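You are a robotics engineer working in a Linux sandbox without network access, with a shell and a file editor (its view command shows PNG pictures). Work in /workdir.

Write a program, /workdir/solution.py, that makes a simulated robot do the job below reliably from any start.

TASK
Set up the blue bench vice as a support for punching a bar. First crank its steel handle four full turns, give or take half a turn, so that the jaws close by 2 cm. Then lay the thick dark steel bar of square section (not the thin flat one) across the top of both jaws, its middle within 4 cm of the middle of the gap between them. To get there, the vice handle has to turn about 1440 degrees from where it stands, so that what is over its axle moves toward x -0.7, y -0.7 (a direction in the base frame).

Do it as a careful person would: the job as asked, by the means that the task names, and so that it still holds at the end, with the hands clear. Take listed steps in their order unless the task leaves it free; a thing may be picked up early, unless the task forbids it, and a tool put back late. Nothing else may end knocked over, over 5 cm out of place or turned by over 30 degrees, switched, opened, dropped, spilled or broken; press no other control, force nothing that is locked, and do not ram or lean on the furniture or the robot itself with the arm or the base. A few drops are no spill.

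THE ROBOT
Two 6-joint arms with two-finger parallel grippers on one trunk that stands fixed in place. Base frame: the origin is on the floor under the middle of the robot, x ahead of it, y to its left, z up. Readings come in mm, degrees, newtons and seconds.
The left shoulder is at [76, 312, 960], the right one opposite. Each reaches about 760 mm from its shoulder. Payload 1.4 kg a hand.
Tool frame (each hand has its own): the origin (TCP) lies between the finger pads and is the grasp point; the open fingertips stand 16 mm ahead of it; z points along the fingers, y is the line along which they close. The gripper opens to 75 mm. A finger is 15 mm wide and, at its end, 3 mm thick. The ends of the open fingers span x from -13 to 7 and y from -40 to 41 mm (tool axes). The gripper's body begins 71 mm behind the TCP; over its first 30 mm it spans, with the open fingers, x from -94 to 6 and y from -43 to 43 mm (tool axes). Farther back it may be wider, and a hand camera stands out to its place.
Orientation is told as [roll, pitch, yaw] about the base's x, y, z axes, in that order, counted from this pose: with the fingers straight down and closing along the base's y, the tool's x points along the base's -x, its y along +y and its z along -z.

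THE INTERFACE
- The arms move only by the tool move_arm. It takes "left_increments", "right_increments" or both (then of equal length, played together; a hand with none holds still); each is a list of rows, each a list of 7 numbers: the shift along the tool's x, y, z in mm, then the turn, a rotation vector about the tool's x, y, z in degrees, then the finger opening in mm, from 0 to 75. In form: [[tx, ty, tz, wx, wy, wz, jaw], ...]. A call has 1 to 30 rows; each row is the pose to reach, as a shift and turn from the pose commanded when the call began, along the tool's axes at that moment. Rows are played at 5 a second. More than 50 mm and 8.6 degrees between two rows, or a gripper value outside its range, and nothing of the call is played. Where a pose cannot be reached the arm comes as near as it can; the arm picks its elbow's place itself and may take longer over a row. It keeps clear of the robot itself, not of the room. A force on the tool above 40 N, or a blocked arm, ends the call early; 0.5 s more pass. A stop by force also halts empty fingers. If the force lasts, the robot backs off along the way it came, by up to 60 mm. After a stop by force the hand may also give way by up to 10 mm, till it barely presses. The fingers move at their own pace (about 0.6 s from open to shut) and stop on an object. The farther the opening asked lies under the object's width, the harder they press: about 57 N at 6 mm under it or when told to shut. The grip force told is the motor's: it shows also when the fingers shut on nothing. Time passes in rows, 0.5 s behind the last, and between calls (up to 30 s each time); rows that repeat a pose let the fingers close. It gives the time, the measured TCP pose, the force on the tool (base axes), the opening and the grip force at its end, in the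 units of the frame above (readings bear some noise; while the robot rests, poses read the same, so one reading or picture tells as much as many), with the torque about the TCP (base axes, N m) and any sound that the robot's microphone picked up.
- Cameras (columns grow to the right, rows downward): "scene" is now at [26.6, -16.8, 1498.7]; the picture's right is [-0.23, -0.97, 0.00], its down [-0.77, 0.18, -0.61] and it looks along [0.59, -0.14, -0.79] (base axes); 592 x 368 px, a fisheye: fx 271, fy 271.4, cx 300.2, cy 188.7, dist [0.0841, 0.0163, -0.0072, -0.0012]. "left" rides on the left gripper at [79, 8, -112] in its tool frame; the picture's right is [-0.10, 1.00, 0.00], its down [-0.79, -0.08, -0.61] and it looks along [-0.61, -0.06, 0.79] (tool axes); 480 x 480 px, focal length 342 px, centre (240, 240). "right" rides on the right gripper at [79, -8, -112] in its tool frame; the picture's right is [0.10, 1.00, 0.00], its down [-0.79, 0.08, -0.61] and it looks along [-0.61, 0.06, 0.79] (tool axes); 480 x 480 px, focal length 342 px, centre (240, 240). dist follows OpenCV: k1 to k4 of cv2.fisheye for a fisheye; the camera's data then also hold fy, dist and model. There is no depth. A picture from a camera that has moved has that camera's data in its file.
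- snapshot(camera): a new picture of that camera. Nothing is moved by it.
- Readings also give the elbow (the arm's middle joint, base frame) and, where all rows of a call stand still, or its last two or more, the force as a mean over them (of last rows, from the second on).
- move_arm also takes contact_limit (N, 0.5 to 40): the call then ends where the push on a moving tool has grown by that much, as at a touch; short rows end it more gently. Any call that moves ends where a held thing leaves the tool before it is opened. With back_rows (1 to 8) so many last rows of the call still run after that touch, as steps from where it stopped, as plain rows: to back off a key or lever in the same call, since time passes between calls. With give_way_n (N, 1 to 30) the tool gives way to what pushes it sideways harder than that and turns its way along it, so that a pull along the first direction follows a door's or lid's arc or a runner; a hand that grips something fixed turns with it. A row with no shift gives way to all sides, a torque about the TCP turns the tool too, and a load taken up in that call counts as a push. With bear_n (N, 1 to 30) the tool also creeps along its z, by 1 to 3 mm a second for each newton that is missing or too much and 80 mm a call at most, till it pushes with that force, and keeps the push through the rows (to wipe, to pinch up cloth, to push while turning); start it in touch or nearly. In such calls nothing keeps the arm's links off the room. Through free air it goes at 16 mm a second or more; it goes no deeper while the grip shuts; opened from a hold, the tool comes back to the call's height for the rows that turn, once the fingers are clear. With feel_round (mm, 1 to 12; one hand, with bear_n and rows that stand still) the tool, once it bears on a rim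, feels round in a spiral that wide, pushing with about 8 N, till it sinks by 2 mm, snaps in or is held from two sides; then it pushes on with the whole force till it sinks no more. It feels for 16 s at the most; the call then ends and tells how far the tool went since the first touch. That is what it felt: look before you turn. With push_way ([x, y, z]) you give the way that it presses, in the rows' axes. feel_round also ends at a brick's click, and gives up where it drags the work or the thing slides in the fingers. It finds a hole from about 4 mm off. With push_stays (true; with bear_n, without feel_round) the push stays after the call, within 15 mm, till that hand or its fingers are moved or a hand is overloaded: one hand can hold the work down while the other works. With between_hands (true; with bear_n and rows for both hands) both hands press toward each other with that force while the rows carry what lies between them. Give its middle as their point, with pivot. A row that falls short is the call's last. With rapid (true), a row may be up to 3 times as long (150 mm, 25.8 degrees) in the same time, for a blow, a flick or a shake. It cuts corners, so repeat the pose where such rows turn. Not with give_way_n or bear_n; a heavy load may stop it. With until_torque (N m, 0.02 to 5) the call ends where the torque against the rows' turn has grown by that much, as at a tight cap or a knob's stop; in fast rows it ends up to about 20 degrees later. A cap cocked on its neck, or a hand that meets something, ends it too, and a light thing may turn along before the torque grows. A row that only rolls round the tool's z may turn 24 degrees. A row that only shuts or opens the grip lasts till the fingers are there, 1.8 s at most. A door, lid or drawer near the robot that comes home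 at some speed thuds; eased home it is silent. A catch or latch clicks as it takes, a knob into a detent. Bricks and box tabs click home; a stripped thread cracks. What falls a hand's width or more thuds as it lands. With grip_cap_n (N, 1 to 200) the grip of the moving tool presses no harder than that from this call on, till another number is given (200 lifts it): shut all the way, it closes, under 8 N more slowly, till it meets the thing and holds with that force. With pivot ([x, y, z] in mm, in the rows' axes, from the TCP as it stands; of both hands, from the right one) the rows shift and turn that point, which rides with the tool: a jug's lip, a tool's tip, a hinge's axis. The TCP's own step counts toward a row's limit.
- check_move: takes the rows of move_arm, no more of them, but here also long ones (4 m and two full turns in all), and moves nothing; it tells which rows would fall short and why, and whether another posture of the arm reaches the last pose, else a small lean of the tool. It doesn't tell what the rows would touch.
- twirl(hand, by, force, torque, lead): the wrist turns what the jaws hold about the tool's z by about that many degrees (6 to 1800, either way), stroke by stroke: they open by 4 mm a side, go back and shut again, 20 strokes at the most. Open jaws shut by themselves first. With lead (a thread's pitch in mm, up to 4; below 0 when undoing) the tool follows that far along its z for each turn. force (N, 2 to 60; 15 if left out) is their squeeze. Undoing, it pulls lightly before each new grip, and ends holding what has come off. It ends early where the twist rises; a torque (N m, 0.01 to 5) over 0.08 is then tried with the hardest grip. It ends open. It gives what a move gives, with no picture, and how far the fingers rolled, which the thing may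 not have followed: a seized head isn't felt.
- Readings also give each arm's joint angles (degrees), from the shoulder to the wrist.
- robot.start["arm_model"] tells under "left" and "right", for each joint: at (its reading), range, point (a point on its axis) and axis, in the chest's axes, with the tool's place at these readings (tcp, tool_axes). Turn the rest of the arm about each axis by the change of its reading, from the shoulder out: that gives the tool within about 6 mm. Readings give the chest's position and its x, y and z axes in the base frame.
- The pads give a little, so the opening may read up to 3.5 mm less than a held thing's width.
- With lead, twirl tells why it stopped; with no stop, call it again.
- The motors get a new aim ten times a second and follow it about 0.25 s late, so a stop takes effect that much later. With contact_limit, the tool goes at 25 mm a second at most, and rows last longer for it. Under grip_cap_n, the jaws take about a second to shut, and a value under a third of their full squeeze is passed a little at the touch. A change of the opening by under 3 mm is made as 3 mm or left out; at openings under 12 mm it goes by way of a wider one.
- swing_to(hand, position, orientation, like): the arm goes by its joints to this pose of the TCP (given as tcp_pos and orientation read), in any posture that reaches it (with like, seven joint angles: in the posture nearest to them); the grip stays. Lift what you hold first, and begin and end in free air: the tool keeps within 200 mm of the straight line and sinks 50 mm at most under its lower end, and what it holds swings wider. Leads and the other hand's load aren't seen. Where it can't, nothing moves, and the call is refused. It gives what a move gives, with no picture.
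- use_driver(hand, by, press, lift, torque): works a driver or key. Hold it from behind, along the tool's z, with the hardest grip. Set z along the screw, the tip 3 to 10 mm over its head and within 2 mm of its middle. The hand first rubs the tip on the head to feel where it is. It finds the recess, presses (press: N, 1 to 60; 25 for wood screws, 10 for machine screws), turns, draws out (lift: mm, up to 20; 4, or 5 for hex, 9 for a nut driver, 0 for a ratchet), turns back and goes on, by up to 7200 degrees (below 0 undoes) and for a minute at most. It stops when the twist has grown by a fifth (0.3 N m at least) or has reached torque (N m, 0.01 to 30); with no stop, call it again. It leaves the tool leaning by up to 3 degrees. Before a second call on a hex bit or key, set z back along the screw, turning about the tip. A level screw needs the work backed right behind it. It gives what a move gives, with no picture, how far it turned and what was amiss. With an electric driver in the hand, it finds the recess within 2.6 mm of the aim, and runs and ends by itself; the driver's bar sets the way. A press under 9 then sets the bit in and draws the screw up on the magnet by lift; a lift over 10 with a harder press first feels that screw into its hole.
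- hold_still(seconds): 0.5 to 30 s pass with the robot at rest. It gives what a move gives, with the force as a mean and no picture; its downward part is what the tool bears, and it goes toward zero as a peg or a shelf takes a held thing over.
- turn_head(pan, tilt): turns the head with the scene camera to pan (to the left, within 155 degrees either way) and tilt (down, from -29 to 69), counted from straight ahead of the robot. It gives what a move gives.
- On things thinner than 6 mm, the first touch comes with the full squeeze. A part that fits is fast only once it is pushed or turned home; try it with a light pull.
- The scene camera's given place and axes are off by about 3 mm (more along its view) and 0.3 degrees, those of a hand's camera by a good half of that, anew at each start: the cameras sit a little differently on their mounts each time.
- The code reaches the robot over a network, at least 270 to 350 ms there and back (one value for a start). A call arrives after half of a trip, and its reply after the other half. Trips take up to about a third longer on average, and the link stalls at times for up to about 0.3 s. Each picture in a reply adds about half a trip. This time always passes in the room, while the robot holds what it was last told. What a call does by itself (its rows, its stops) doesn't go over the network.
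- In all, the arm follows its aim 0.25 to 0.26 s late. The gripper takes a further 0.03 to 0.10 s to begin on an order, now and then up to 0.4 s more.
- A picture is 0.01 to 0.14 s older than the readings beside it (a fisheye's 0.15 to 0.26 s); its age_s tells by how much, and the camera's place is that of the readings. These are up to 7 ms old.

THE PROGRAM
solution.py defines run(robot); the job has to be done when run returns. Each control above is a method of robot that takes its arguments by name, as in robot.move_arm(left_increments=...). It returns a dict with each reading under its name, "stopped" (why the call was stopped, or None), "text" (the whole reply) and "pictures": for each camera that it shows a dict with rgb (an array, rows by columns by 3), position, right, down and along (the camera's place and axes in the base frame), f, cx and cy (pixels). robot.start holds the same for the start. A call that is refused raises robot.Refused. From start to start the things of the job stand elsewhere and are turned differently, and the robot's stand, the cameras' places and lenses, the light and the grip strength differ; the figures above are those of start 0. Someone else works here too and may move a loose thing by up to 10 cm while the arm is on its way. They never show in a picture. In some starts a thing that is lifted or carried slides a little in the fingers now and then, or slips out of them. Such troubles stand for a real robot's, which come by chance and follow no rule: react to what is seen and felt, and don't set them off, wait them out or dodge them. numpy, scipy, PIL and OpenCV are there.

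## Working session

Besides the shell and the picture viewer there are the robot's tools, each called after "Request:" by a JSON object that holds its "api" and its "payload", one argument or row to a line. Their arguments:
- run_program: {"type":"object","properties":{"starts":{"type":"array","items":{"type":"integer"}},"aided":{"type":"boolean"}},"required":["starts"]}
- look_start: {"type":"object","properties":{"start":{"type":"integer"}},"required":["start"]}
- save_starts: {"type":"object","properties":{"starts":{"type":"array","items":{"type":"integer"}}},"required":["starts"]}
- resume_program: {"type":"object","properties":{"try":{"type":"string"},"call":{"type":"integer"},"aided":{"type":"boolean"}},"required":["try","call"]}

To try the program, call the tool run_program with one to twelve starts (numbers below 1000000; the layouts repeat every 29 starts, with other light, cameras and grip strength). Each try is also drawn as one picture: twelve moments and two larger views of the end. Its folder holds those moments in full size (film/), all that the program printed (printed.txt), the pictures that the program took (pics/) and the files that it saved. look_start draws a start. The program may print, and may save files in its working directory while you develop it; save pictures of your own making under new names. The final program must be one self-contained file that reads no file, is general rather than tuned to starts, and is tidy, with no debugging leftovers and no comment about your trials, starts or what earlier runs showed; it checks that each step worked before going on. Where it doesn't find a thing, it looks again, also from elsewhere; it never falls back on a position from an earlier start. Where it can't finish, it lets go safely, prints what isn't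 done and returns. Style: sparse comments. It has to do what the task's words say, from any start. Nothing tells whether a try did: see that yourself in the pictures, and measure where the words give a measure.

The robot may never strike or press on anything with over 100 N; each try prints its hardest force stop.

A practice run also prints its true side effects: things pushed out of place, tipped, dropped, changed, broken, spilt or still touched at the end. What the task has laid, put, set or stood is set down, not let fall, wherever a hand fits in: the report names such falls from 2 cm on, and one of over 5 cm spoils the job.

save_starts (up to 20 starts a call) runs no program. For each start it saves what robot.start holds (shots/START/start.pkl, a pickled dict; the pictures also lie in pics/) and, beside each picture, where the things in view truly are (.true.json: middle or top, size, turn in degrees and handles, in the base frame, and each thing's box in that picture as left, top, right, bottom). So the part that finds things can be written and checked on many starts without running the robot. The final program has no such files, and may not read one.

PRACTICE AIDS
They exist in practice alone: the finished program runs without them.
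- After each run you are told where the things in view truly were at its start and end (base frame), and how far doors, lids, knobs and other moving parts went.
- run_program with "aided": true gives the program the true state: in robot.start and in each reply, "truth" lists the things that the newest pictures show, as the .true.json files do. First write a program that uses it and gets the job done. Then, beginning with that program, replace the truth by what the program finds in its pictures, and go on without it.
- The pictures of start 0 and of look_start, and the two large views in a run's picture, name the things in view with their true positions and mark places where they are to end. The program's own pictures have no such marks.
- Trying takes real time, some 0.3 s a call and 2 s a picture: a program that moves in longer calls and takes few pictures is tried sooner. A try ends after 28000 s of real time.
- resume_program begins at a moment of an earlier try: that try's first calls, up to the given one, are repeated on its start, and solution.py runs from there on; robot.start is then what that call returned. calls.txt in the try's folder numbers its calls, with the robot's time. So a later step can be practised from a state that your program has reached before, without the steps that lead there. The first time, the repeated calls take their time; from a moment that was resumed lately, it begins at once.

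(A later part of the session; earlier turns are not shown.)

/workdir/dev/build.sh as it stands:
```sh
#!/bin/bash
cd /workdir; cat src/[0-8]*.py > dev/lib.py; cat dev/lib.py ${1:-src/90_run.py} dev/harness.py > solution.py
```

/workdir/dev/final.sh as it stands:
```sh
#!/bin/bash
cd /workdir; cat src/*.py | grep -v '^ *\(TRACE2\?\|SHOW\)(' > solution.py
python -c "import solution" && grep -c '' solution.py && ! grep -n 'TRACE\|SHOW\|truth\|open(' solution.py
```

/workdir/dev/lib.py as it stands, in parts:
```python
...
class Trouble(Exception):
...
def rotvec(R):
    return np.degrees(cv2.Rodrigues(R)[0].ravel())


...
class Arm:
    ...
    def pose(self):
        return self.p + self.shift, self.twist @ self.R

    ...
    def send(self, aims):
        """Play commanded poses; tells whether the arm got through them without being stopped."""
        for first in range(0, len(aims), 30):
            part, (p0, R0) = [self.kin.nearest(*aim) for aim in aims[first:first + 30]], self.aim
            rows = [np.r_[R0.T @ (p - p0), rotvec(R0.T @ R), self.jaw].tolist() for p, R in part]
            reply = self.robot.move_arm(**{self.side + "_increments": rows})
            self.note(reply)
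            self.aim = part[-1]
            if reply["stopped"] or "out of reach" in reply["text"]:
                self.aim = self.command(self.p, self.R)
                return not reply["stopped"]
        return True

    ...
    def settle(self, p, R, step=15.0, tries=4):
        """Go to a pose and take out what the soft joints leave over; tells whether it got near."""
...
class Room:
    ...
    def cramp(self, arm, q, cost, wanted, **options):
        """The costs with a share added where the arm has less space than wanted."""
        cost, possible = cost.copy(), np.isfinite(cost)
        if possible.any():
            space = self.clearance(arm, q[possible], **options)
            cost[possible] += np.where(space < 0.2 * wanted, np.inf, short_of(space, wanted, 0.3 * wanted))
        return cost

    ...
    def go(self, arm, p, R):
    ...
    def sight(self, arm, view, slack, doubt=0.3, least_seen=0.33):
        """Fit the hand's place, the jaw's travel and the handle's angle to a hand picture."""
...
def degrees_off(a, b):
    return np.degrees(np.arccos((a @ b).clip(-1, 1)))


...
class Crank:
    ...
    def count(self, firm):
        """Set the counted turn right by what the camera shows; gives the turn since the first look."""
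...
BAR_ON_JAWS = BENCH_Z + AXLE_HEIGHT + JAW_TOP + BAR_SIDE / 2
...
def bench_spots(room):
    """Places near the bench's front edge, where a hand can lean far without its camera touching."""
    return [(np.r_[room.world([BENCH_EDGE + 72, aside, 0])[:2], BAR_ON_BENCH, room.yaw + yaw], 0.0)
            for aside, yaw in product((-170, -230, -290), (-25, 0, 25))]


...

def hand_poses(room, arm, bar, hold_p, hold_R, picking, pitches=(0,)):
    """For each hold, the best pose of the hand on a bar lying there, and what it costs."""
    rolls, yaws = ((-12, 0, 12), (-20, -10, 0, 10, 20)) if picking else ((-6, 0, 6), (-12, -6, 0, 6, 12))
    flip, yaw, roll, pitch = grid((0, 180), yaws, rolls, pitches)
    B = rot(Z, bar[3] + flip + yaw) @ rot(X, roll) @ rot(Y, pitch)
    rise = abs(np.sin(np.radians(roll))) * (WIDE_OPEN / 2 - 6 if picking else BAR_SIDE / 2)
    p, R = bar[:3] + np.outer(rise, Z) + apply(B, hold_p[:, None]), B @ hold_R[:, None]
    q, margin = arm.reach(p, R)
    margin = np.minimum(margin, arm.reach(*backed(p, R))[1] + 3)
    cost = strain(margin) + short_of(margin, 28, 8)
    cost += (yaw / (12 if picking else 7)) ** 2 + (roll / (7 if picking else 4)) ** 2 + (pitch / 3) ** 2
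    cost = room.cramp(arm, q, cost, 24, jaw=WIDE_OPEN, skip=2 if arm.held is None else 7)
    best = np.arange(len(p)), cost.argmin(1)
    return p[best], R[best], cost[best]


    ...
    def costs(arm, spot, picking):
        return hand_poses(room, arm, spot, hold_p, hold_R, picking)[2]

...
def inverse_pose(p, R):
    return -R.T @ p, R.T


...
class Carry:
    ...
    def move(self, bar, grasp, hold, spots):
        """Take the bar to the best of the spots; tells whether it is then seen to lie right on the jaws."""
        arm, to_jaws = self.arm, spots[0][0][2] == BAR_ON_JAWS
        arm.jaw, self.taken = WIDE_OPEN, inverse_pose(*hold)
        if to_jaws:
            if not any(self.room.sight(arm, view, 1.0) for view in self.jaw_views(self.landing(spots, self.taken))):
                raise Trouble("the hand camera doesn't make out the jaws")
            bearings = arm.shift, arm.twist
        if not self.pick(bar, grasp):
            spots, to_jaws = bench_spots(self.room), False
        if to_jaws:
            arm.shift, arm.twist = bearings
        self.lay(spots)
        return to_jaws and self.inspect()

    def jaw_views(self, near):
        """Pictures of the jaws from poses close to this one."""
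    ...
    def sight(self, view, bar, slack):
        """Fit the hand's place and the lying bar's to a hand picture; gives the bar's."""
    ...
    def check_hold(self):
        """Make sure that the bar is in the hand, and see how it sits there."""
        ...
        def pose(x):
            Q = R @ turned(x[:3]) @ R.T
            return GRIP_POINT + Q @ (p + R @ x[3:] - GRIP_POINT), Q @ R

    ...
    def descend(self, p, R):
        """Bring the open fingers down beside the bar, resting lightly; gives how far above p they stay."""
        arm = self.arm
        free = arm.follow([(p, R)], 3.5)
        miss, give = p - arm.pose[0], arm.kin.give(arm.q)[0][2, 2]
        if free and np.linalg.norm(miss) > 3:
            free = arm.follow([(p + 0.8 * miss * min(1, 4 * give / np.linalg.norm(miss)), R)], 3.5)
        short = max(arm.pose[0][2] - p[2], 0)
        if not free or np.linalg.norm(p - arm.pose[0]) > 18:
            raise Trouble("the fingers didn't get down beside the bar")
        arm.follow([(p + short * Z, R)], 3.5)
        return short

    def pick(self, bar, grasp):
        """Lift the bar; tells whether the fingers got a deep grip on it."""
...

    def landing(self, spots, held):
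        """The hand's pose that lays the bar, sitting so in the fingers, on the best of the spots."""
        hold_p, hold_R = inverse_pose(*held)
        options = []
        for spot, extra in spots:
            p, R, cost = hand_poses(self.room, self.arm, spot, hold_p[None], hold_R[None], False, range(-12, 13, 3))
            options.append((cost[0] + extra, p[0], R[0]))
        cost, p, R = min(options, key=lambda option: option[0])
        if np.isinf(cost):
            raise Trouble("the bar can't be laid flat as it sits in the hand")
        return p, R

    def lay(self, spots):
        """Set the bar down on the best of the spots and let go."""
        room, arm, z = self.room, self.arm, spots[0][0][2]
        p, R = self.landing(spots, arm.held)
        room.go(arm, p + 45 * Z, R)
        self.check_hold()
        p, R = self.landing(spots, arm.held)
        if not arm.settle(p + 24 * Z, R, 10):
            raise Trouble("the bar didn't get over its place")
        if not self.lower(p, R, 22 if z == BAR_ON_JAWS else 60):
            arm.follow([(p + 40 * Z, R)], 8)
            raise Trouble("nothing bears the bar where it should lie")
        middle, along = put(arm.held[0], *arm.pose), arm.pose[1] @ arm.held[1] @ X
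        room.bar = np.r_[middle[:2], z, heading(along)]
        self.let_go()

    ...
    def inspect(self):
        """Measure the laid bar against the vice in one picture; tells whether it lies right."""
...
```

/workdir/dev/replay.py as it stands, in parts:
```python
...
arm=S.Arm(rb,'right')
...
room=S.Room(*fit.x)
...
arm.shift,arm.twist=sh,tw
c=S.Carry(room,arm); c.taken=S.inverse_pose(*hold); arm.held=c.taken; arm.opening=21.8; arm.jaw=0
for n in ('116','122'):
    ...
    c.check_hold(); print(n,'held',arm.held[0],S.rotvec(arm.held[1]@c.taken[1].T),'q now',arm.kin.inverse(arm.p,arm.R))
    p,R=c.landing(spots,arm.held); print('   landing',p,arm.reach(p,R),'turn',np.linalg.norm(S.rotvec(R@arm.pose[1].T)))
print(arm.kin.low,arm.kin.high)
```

```bash
cd /workdir && python - <<'E'
def sub(path,a,b):
    s=open(path).read(); assert s.count(a)==1,(path,a,s.count(a)); open(path,'w').write(s.replace(a,b))
f='src/60_bar.py'
sub(f,'''picking, pitches=(0,)):
    """For each hold, the best pose of the hand on a bar lying there, and what it costs."""''','''picking, pitches=(0,), like=None):
    """For each hold, the best pose of the hand on a bar lying there, and its cost; hand axes near `like` are cheaper."""''')
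sub(f,'''    cost = room.cramp(arm, q, cost, 24,''','''    if like is not None:
        cost += (degrees_off(R[..., 1], like[:, 1]) / 60) ** 2
    cost = room.cramp(arm, q, cost, 24,''')
sub(f,'''    def landing(self, spots, held):''','''    def landing(self, spots, held, like=None):''')
sub(f,'''            p, R, cost = hand_poses(self.room, self.arm, spot, hold_p[None], hold_R[None], False, range(-12, 13, 3))
''','''            p, R, cost = hand_poses(self.room, self.arm, spot, hold_p[None], hold_R[None], False, pitches, like)
''')
sub(f,'''        hold_p, hold_R = inverse_pose(*held)
        options = []
''','''        hold_p, hold_R = inverse_pose(*held)
        options, pitches = [], range(-12, 13, 3)
''')
sub(f,'''    def lay(self, spots):''','''    def lay(self, spots, like=None):''')
sub(f,'''        p, R = self.landing(spots, arm.held)
        room.go(arm, p + 45 * Z, R)
        self.check_hold()
        p, R = self.landing(spots, arm.held)
        if not arm.settle(p + 24 * Z, R, 10):
            raise Trouble("the bar didn't get over its place")
''','''        p, R = self.landing(spots, arm.held, like)
        for _ in range(3):
            room.go(arm, p + 45 * Z, R)
            self.check_hold()
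            p, R = self.landing(spots, arm.held, R)
            near = np.linalg.norm((p - arm.pose[0])[:2]) < 55 and np.linalg.norm(rotvec(R @ arm.pose[1].T)) < 35
            if near:
                break
        if not near or not arm.settle(p + 24 * Z, R, 10):
            raise Trouble("the bar didn't get over its place")
''')
sub(f,'''        if to_jaws:
            if not any(self.room.sight(arm, view, 1.0) for view in self.jaw_views(self.landing(spots, self.taken))):
                raise Trouble("the hand camera doesn't make out the jaws")
            bearings = arm.shift, arm.twist
        if not self.pick(bar, grasp):
            spots, to_jaws = bench_spots(self.room), False
        if to_jaws:
            arm.shift, arm.twist = bearings
        self.lay(spots)
        return to_jaws and self.inspect()
''','''        if not to_jaws:
            self.lay(spots if self.pick(bar, grasp) else bench_spots(self.room))
            return False
        landing = self.landing(spots, self.taken)
        if not any(self.room.sight(arm, view, 1.0) for view in self.jaw_views(landing)):
            raise Trouble("the hand camera doesn't make out the jaws")
        bearings = arm.shift, arm.twist
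        if not self.pick(bar, grasp):
            self.lay(bench_spots(self.room))
            return False
        arm.shift, arm.twist = bearings
        self.lay(spots, landing[1])
        return self.inspect()
''')
sub(f,'''        arm, to_jaws = self.arm, spots[0][0][2] == BAR_ON_JAWS
''','''        arm = self.arm
''')
sub(f,'''        if not to_jaws:
''','''        if spots[0][0][2] != BAR_ON_JAWS:
''')
sub('src/40_arm.py','''            reply = self.robot.move_arm(**{self.side + "_increments": rows})
''','''            try:
                reply = self.robot.move_arm(**{self.side + "_increments": rows})
            except self.robot.Refused as refusal:
                raise Trouble("a move was refused: %s" % refusal) from refusal
''')
E
bash dev/build.sh && cp dev/lib.py dev/libv4.py && sed -i 's/c.landing(spots,arm.held)/c.landing(spots,arm.held,like); like=R/; s/^c=S.Carry(room,arm); c.taken=S.inverse_pose(\*hold);/c=S.Carry(room,arm); c.taken=S.inverse_pose(*hold); like=c.landing(spots,c.taken)[1];/' dev/replay.py && printf '\nSHOW=TRACE=TRACE2=lambda *a:None\n' >> dev/libv4.py && python dev/replay.py libv4 | sed -n '/---- lay/,$p'; cat dev/faults.py | head -70
```

```text
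---- lay
[  -0.5    1.9   -1.8    2.1   -1.9   -0.5   19.7 1424.5] 0.7046399482135642
[ 235.9 -389.7  771.   -73.7]
right (array([-15. ,  -0. ,   6.5]), array([[-1.,  0.,  0.],
       [ 0.,  1.,  0.],
       [ 0.,  0., -1.]])) [(array([ 515.6, -306.3,  899. ,  -89.3]), 0.0), (array([ 515.5, -296.3,  899. ,  -89.3]), 2.777777777777778)]
116 held [-15.    0.    6.5] [0. 0. 0.] q now (array([-30. ,  -5.6,   0. , 147.1,  34.2,  93.4,  41.1]), array(27.9))
   landing [ 515.1 -321.3  906.6] (array([  3. ,  34.2,   0. ,  77. ,  60.9,  89.6, -89.5]), array(27.1)) turn 163.31061092572702
122 held [-19.6  -1.3   9.4] [0.9 5.6 0.3] q now (array([ -0.3,  32.6,   0. ,  67.4,  71.9,  84.1, -92.6]), array(16.1))
   landing [ 514.1 -326.7  907.5] (array([  0.1,  34.7,   0. ,  75.1,  63.4,  83.6, -92.7]), array(24.6)) turn 1.6281474591403322
[-148.  -88.    0.    2.  -88.    2. -118.] [173. 118.   0. 175.  88. 178. 118.]

# fault injection, chosen by a hash of the start's readings
import zlib
FAULT={}
_fb=find_bar
def find_bar(view,room):
    b=_fb(view,room)
    if b is not None and FAULT.get('kind')=='moved' and not FAULT.get('done'):
        FAULT['done']=True; rng=FAULT['rng']
        for _ in range(100):
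            a=rng.uniform(0,6.28); d=rng.uniform(20,100)*np.array([np.cos(a),np.sin(a),0,0]); l=room.local((b+d)[:3])
            if l[0]>120 and l[1]<-150: break
        say('FAULT moved',d); print('FAULT moved',d); return b+d
    return b
_js=jaw_spots
def jaw_spots(room):
    S=_js(room)
    if FAULT.get('kind')=='offset' and not FAULT.get('done'):
        return [(s+np.r_[room.axes@FAULT['off'],0],e) for s,e in S]
    return S
_lg=Carry.let_go
def let_go(self):
    _lg(self)
    if FAULT.get('kind')=='offset' and self.arm.pose[0][2]>900: FAULT['done']=True
Carry.let_go=let_go
_send=Arm.send
def send(self,aims):
    if FAULT.get('kind')=='slip' and not FAULT.get('done') and self.held is not None and len(aims)>=18 and self.jaw==0:
        FAULT['done']=True; k=max(int(len(aims)*FAULT['rng'].uniform(0.15,1)),1)
        _send(self,aims[:k]); self.jaw=34.; _send(self,[self.aim]*3); self.jaw=0.; _send(self,[self.aim]*2)
        say('FAULT slip',k,len(aims),self.pose[0]); print('FAULT slip at',self.pose[0]); return False
    return _send(self,aims)
Arm.send=send
_run2=run
def run(robot):
    rng=np.random.default_rng(zlib.crc32(robot.start['pictures']['scene']['rgb'].tobytes()))
    FAULT.update(kind=KINDS[rng.integers(len(KINDS))],rng=rng,off=np.array([rng.choice([-1,1])*rng.uniform(10,30),rng.choice([-1,1])*rng.uniform(24,32),0]))
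    print('FAULT',FAULT['kind'],FAULT['off'] if FAULT['kind']=='offset' else '')
    _run2(robot)
```

```bash
cd /workdir && bash dev/final.sh; awk 'length>122' solution.py; cp solution.py dev/final_v4.py; cat > dev/score.py <<'E'
"""Paste-free check: gap distance from handle and bar end positions: hx hy jx jy bx by"""
import sys,numpy as np
for line in sys.stdin:
    n,hx,hy,jx,jy,bx,by=line.split(); h=np.array([hx,hy],float); j=np.array([jx,jy],float); b=np.array([bx,by],float)
    d=(j-h)/np.linalg.norm(j-h); print(n,round(float(np.linalg.norm(b-h-74.8*d)),1))
E
```

```text
1387
```

Request:
{"api": "run_program", "payload": {
  "starts": [4016,4045,4074,4103,4012,4041,4029,4058,4002,4003,4004,4005]
}}

```text
start 4016: the program ran to its end; ended at 228 s after 102 calls; force stops 0; side effects: none; picture: runs/026_start4016/film.png
truly, at the start (base frame, mm): vice handle middle [510.0, -217.0, 810.0], turned to -0.0 degrees (shut 0.0, open 2448.0); square steel bar middle [232.0, -390.0, 771.0], turned -74.0 degrees; vice jaw middle [510.0, -303.0, 825.0], slid to -0.0 (shut 0.0, open 34.0); steel base plate middle [450.0, -670.0, 765.0], turned -90.0 degrees
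truly, at the end (base frame, mm): vice handle middle [510.0, -237.0, 810.0], turned to 1444.4 degrees (shut 0.0, open 2448.0); square steel bar middle [515.0, -311.0, 899.0], turned 94.0 degrees; vice jaw middle [510.0, -323.0, 825.0], slid to 20.1 (shut 0.0, open 34.0); drilled steel plate middle [295.0, -740.0, 766.0], turned -95.0 degrees
truly, parts that move: vice handle turns from 0 (shut) to 2448 (open) degrees: -0 at the start, -0 to 1444.4 on the way, 1444.4 at the end; vice jaw slides from 0 (shut) to 34 (open) mm: -0 at the start, -0 to 20.1 on the way, 20.1 at the end
Done: the jaws are closed by 4 turns and the bar lies across them.

start 4045: the program ran to its end; ended at 234 s after 103 calls; force stops 0; side effects: none; picture: runs/026_start4045/film.png
truly, at the start (base frame, mm): vice handle middle [510.0, -217.0, 810.0], turned to -0.0 degrees (shut 0.0, open 2448.0); square steel bar middle [232.0, -390.0, 771.0], turned -74.0 degrees; vice jaw middle [510.0, -303.0, 825.0], slid to -0.0 (shut 0.0, open 34.0); steel base plate middle [450.0, -670.0, 765.0], turned -90.0 degrees
truly, at the end (base frame, mm): vice handle middle [510.0, -237.0, 810.0], turned to 1442.0 degrees (shut 0.0, open 2448.0); square steel bar middle [511.0, -305.0, 899.0], turned 90.0 degrees; vice jaw middle [510.0, -323.0, 825.0], slid to 20.0 (shut 0.0, open 34.0); drilled steel plate middle [295.0, -740.0, 766.0], turned -95.0 degrees
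truly, parts that move: vice handle turns from 0 (shut) to 2448 (open) degrees: -0 at the start, -0 to 1442 on the way, 1442 at the end; vice jaw slides from 0 (shut) to 34 (open) mm: -0 at the start, -0 to 20 on the way, 20 at the end
Done: the jaws are closed by 4 turns and the bar lies across them.

start 4074: the program ran to its end; ended at 231 s after 101 calls; force stops 0; side effects: none; picture: runs/026_start4074/film.png
truly, at the start (base frame, mm): vice handle middle [510.0, -217.0, 810.0], turned to -0.0 degrees (shut 0.0, open 2448.0); square steel bar middle [232.0, -390.0, 771.0], turned -74.0 degrees; vice jaw middle [510.0, -303.0, 825.0], slid to -0.0 (shut 0.0, open 34.0); steel base plate middle [450.0, -670.0, 765.0], turned -90.0 degrees
truly, at the end (base frame, mm): vice handle middle [510.0, -237.0, 810.0], turned to 1442.4 degrees (shut 0.0, open 2448.0); square steel bar middle [513.0, -310.0, 899.0], turned 88.0 degrees; vice jaw middle [510.0, -323.0, 825.0], slid to 20.0 (shut 0.0, open 34.0); drilled steel plate middle [295.0, -740.0, 766.0], turned -95.0 degrees
truly, parts that move: vice handle turns from 0 (shut) to 2448 (open) degrees: -0 at the start, -0 to 1442.4 on the way, 1442.4 at the end; vice jaw slides from 0 (shut) to 34 (open) mm: -0 at the start, -0 to 20 on the way, 20 at the end
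Done: the jaws are closed by 4 turns and the bar lies across them.

start 4103: the program ran to its end; ended at 228 s after 102 calls; force stops 0; side effects: none; picture: runs/026_start4103/film.png
truly, at the start (base frame, mm): vice handle middle [510.0, -217.0, 810.0], turned to -0.0 degrees (shut 0.0, open 2448.0); square steel bar middle [232.0, -390.0, 771.0], turned -74.0 degrees; vice jaw middle [510.0, -303.0, 825.0], slid to -0.0 (shut 0.0, open 34.0)
truly, at the end (base frame, mm): vice handle middle [510.0, -237.0, 810.0], turned to 1444.6 degrees (shut 0.0, open 2448.0); square steel bar middle [511.0, -308.0, 899.0], turned 90.0 degrees; vice jaw middle [510.0, -323.0, 825.0], slid to 20.1 (shut 0.0, open 34.0); drilled steel plate middle [295.0, -740.0, 766.0], turned -95.0 degrees
truly, parts that move: vice handle turns from 0 (shut) to 2448 (open) degrees: -0 at the start, -0 to 1444.6 on the way, 1444.6 at the end; vice jaw slides from 0 (shut) to 34 (open) mm: -0 at the start, -0 to 20.1 on the way, 20.1 at the end
Done: the jaws are closed by 4 turns and the bar lies across them.

start 4012: the program ran to its end; ended at 212 s after 101 calls; force stops 0; side effects: none; picture: runs/026_start4012/film.png
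truly, at the start (base frame, mm): vice handle middle [510.0, -267.0, 810.0], turned to -0.0 degrees (shut 0.0, open 2448.0); square steel bar middle [297.0, -384.0, 771.0], turned 157.0 degrees; vice jaw middle [510.0, -353.0, 825.0], slid to -0.0 (shut 0.0, open 34.0); steel base plate middle [450.0, -720.0, 765.0], turned -90.0 degrees; top tool cabinet drawer middle [709.0, 400.0, 872.0], slid to 0.0 (shut 0.0, open 375.0)
truly, at the end (base frame, mm): vice handle middle [510.0, -287.0, 810.0], turned to 1446.2 degrees (shut 0.0, open 2448.0); square steel bar middle [514.0, -361.0, 899.0], turned 90.0 degrees; vice jaw middle [510.0, -373.0, 825.0], slid to 20.1 (shut 0.0, open 34.0)
truly, parts that move: vice handle turns from 0 (shut) to 2448 (open) degrees: -0 at the start, -0 to 1446.2 on the way, 1446.2 at the end; vice jaw slides from 0 (shut) to 34 (open) mm: -0 at the start, -0 to 20.1 on the way, 20.1 at the end; top tool cabinet drawer slides from 0 (shut) to 375 (open) mm: 0 at the start, 0 to 0 on the way, 0 at the end
Done: the jaws are closed by 4 turns and the bar lies across them.

start 4041: the program ran to its end; ended at 203 s after 98 calls; force stops 0; side effects: none; picture: runs/026_start4041/film.png
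truly, at the start (base frame, mm): vice handle middle [510.0, -267.0, 810.0], turned to -0.0 degrees (shut 0.0, open 2448.0); square steel bar middle [297.0, -384.0, 771.0], turned 157.0 degrees; vice jaw middle [510.0, -353.0, 825.0], slid to -0.0 (shut 0.0, open 34.0)
truly, at the end (base frame, mm): vice handle middle [510.0, -287.0, 810.0], turned to 1449.2 degrees (shut 0.0, open 2448.0); square steel bar middle [515.0, -361.0, 899.0], turned 89.0 degrees; vice jaw middle [510.0, -373.0, 825.0], slid to 20.1 (shut 0.0, open 34.0)
truly, parts that move: vice handle turns from 0 (shut) to 2448 (open) degrees: -0 at the start, -0 to 1449.2 on the way, 1449.2 at the end; vice jaw slides from 0 (shut) to 34 (open) mm: -0 at the start, -0 to 20.1 on the way, 20.1 at the end
Done: the jaws are closed by 4 turns and the bar lies across them.

start 4029: the program ran to its end; ended at 207 s after 99 calls; force stops 0; side effects: none; picture: runs/026_start4029/film.png
truly, at the start (base frame, mm): vice handle middle [317.0, 510.0, 810.0], turned to -0.0 degrees (shut 0.0, open 2448.0); square steel bar middle [490.0, 241.0, 771.0], turned -180.0 degrees; vice jaw middle [403.0, 510.0, 825.0], slid to -0.0 (shut 0.0, open 34.0); open tin of paste wax middle [500.0, 700.0, 769.0], turned 0.0 degrees
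truly, at the end (base frame, mm): vice handle middle [337.0, 510.0, 810.0], turned to 1446.3 degrees (shut 0.0, open 2448.0); square steel bar middle [417.0, 513.0, 899.0], turned 179.0 degrees; vice jaw middle [423.0, 510.0, 825.0], slid to 20.1 (shut 0.0, open 34.0)
truly, parts that move: vice handle turns from 0 (shut) to 2448 (open) degrees: -0 at the start, -0 to 1446.3 on the way, 1446.3 at the end; vice jaw slides from 0 (shut) to 34 (open) mm: -0 at the start, -0 to 20.1 on the way, 20.1 at the end
Done: the jaws are closed by 4 turns and the bar lies across them.

start 4058: the program ran to its end; ended at 211 s after 100 calls; force stops 0; side effects: none; picture: runs/026_start4058/film.png
truly, at the start (base frame, mm): vice handle middle [317.0, 510.0, 810.0], turned to -0.0 degrees (shut 0.0, open 2448.0); square steel bar middle [490.0, 241.0, 771.0], turned -180.0 degrees; vice jaw middle [403.0, 510.0, 825.0], slid to -0.0 (shut 0.0, open 34.0)
truly, at the end (base frame, mm): vice handle middle [337.0, 510.0, 810.0], turned to 1450.0 degrees (shut 0.0, open 2448.0); square steel bar middle [407.0, 509.0, 899.0], turned 179.0 degrees; vice jaw middle [423.0, 510.0, 825.0], slid to 20.1 (shut 0.0, open 34.0)
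truly, parts that move: vice handle turns from 0 (shut) to 2448 (open) degrees: -0 at the start, -0 to 1450 on the way, 1450 at the end; vice jaw slides from 0 (shut) to 34 (open) mm: -0 at the start, -0 to 20.1 on the way, 20.1 at the end
Done: the jaws are closed by 4 turns and the bar lies across them.

start 4002: the program ran to its end; ended at 327 s after 160 calls; force stops 0; side effects: none; picture: runs/026_start4002/film.png
truly, at the start (base frame, mm): vice handle middle [550.0, 172.0, 810.0], turned to -0.0 degrees (shut 0.0, open 2448.0); square steel bar middle [507.0, -153.0, 771.0], turned 62.0 degrees; vice jaw middle [610.0, 111.0, 825.0], slid to -0.0 (shut 0.0, open 34.0)
truly, at the end (base frame, mm): vice handle middle [564.0, 158.0, 810.0], turned to 1434.6 degrees (shut 0.0, open 2448.0); square steel bar middle [626.0, 98.0, 899.0], turned 139.0 degrees; vice jaw middle [624.0, 97.0, 825.0], slid to 19.9 (shut 0.0, open 34.0); work gloves middle [375.0, 729.0, 973.0], turned 35.0 degrees; top tool cabinet drawer middle [219.0, 784.0, 872.0], slid to 0.0 (shut 0.0, open 375.0); second tool cabinet drawer middle [219.0, 784.0, 779.0], slid to 0.0 (shut 0.0, open 375.0)
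truly, parts that move: vice handle turns from 0 (shut) to 2448 (open) degrees: -0 at the start, -0 to 1434.6 on the way, 1434.6 at the end; vice jaw slides from 0 (shut) to 34 (open) mm: -0 at the start, -0 to 19.9 on the way, 19.9 at the end; top tool cabinet drawer slides from 0 (shut) to 375 (open) mm: 0 at the start, 0 to 0 on the way, 0 at the end; second tool cabinet drawer slides from 0 (shut) to 375 (open) mm: 0 at the start, 0 to 0 on the way, 0 at the end
Done: the jaws are closed by 4 turns and the bar lies across them.

start 4003: the program ran to its end; ended at 226 s after 106 calls; force stops 0; side effects: none; picture: runs/026_start4003/film.png
truly, at the start (base frame, mm): vice handle middle [549.0, 172.0, 810.0], turned to -0.0 degrees (shut 0.0, open 2448.0); square steel bar middle [552.0, -24.0, 771.0], turned 153.0 degrees; vice jaw middle [610.0, 111.0, 825.0], slid to -0.0 (shut 0.0, open 34.0)
truly, at the end (base frame, mm): vice handle middle [564.0, 158.0, 810.0], turned to 1435.9 degrees (shut 0.0, open 2448.0); square steel bar middle [620.0, 105.0, 899.0], turned 134.0 degrees; vice jaw middle [624.0, 97.0, 825.0], slid to 19.9 (shut 0.0, open 34.0); work gloves middle [375.0, 730.0, 973.0], turned 35.0 degrees; top tool cabinet drawer middle [218.0, 784.0, 872.0], slid to 0.0 (shut 0.0, open 375.0); second tool cabinet drawer middle [218.0, 784.0, 779.0], slid to 0.0 (shut 0.0, open 375.0)
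truly, parts that move: vice handle turns from 0 (shut) to 2448 (open) degrees: -0 at the start, -0 to 1435.9 on the way, 1435.9 at the end; vice jaw slides from 0 (shut) to 34 (open) mm: -0 at the start, -0 to 19.9 on the way, 19.9 at the end; top tool cabinet drawer slides from 0 (shut) to 375 (open) mm: 0 at the start, 0 to 0 on the way, 0 at the end; second tool cabinet drawer slides from 0 (shut) to 375 (open) mm: 0 at the start, 0 to 0 on the way, 0 at the end
Done: the jaws are closed by 4 turns and the bar lies across them.

start 4004: the program ran to its end; ended at 274 s after 131 calls; force stops 0; side effects: none; picture: runs/026_start4004/film.png
truly, at the start (base frame, mm): vice handle middle [479.0, 172.0, 810.0], turned to -0.0 degrees (shut 0.0, open 2448.0); square steel bar middle [557.0, -98.0, 771.0], turned -151.0 degrees; vice jaw middle [539.0, 111.0, 825.0], slid to -0.0 (shut 0.0, open 34.0); work gloves middle [304.0, 730.0, 973.0], turned 35.0 degrees; top tool cabinet drawer middle [148.0, 784.0, 872.0], slid to 0.0 (shut 0.0, open 375.0); second tool cabinet drawer middle [148.0, 784.0, 779.0], slid to 0.0 (shut 0.0, open 375.0); ear defenders middle [141.0, 919.0, 1001.0], turned -25.0 degrees; third tool cabinet drawer middle [148.0, 784.0, 685.0], slid to 0.0 (shut 0.0, open 375.0)
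truly, at the end (base frame, mm): vice handle middle [493.0, 158.0, 810.0], turned to 1432.5 degrees (shut 0.0, open 2448.0); square steel bar middle [545.0, 106.0, 899.0], turned 134.0 degrees; vice jaw middle [554.0, 97.0, 825.0], slid to 19.9 (shut 0.0, open 34.0); work gloves middle [304.0, 730.0, 973.0], turned 35.0 degrees; top tool cabinet drawer middle [148.0, 784.0, 872.0], slid to 0.0 (shut 0.0, open 375.0); ear defenders middle [141.0, 919.0, 1001.0], turned -25.0 degrees; second tool cabinet drawer middle [148.0, 784.0, 779.0], slid to 0.0 (shut 0.0, open 375.0)
truly, parts that move: vice handle turns from 0 (shut) to 2448 (open) degrees: -0 at the start, -0 to 1432.5 on the way, 1432.5 at the end; vice jaw slides from 0 (shut) to 34 (open) mm: -0 at the start, -0 to 19.9 on the way, 19.9 at the end; top tool cabinet drawer slides from 0 (shut) to 375 (open) mm: 0 at the start, 0 to 0 on the way, 0 at the end; second tool cabinet drawer slides from 0 (shut) to 375 (open) mm: 0 at the start, 0 to 0 on the way, 0 at the end; third tool cabinet drawer slides from 0 (shut) to 375 (open) mm: 0 at the start, 0 to 0 on the way, 0 at the end
Done: the jaws are closed by 4 turns and the bar lies across them.

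start 4005: the program ran to its end; ended at 229 s after 106 calls; force stops 0; side effects: none; picture: runs/026_start4005/film.png
truly, at the start (base frame, mm): vice handle middle [550.0, 172.0, 810.0], turned to -0.0 degrees (shut 0.0, open 2448.0); square steel bar middle [575.0, -40.0, 771.0], turned -65.0 degrees; vice jaw middle [610.0, 111.0, 825.0], slid to -0.0 (shut 0.0, open 34.0)
truly, at the end (base frame, mm): vice handle middle [564.0, 158.0, 810.0], turned to 1439.4 degrees (shut 0.0, open 2448.0); square steel bar middle [621.0, 105.0, 899.0], turned -45.0 degrees; vice jaw middle [624.0, 97.0, 825.0], slid to 20.0 (shut 0.0, open 34.0); work gloves middle [375.0, 729.0, 973.0], turned 35.0 degrees; top tool cabinet drawer middle [219.0, 784.0, 872.0], slid to 0.0 (shut 0.0, open 375.0); second tool cabinet drawer middle [219.0, 784.0, 779.0], slid to 0.0 (shut 0.0, open 375.0)
truly, parts that move: vice handle turns from 0 (shut) to 2448 (open) degrees: -0 at the start, -0 to 1439.4 on the way, 1439.4 at the end; vice jaw slides from 0 (shut) to 34 (open) mm: -0 at the start, -0 to 20 on the way, 20 at the end; top tool cabinet drawer slides from 0 (shut) to 375 (open) mm: 0 at the start, 0 to 0 on the way, 0 at the end; second tool cabinet drawer slides from 0 (shut) to 375 (open) mm: 0 at the start, 0 to 0 on the way, 0 at the end
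Done: the jaws are closed by 4 turns and the bar lies across them.
```

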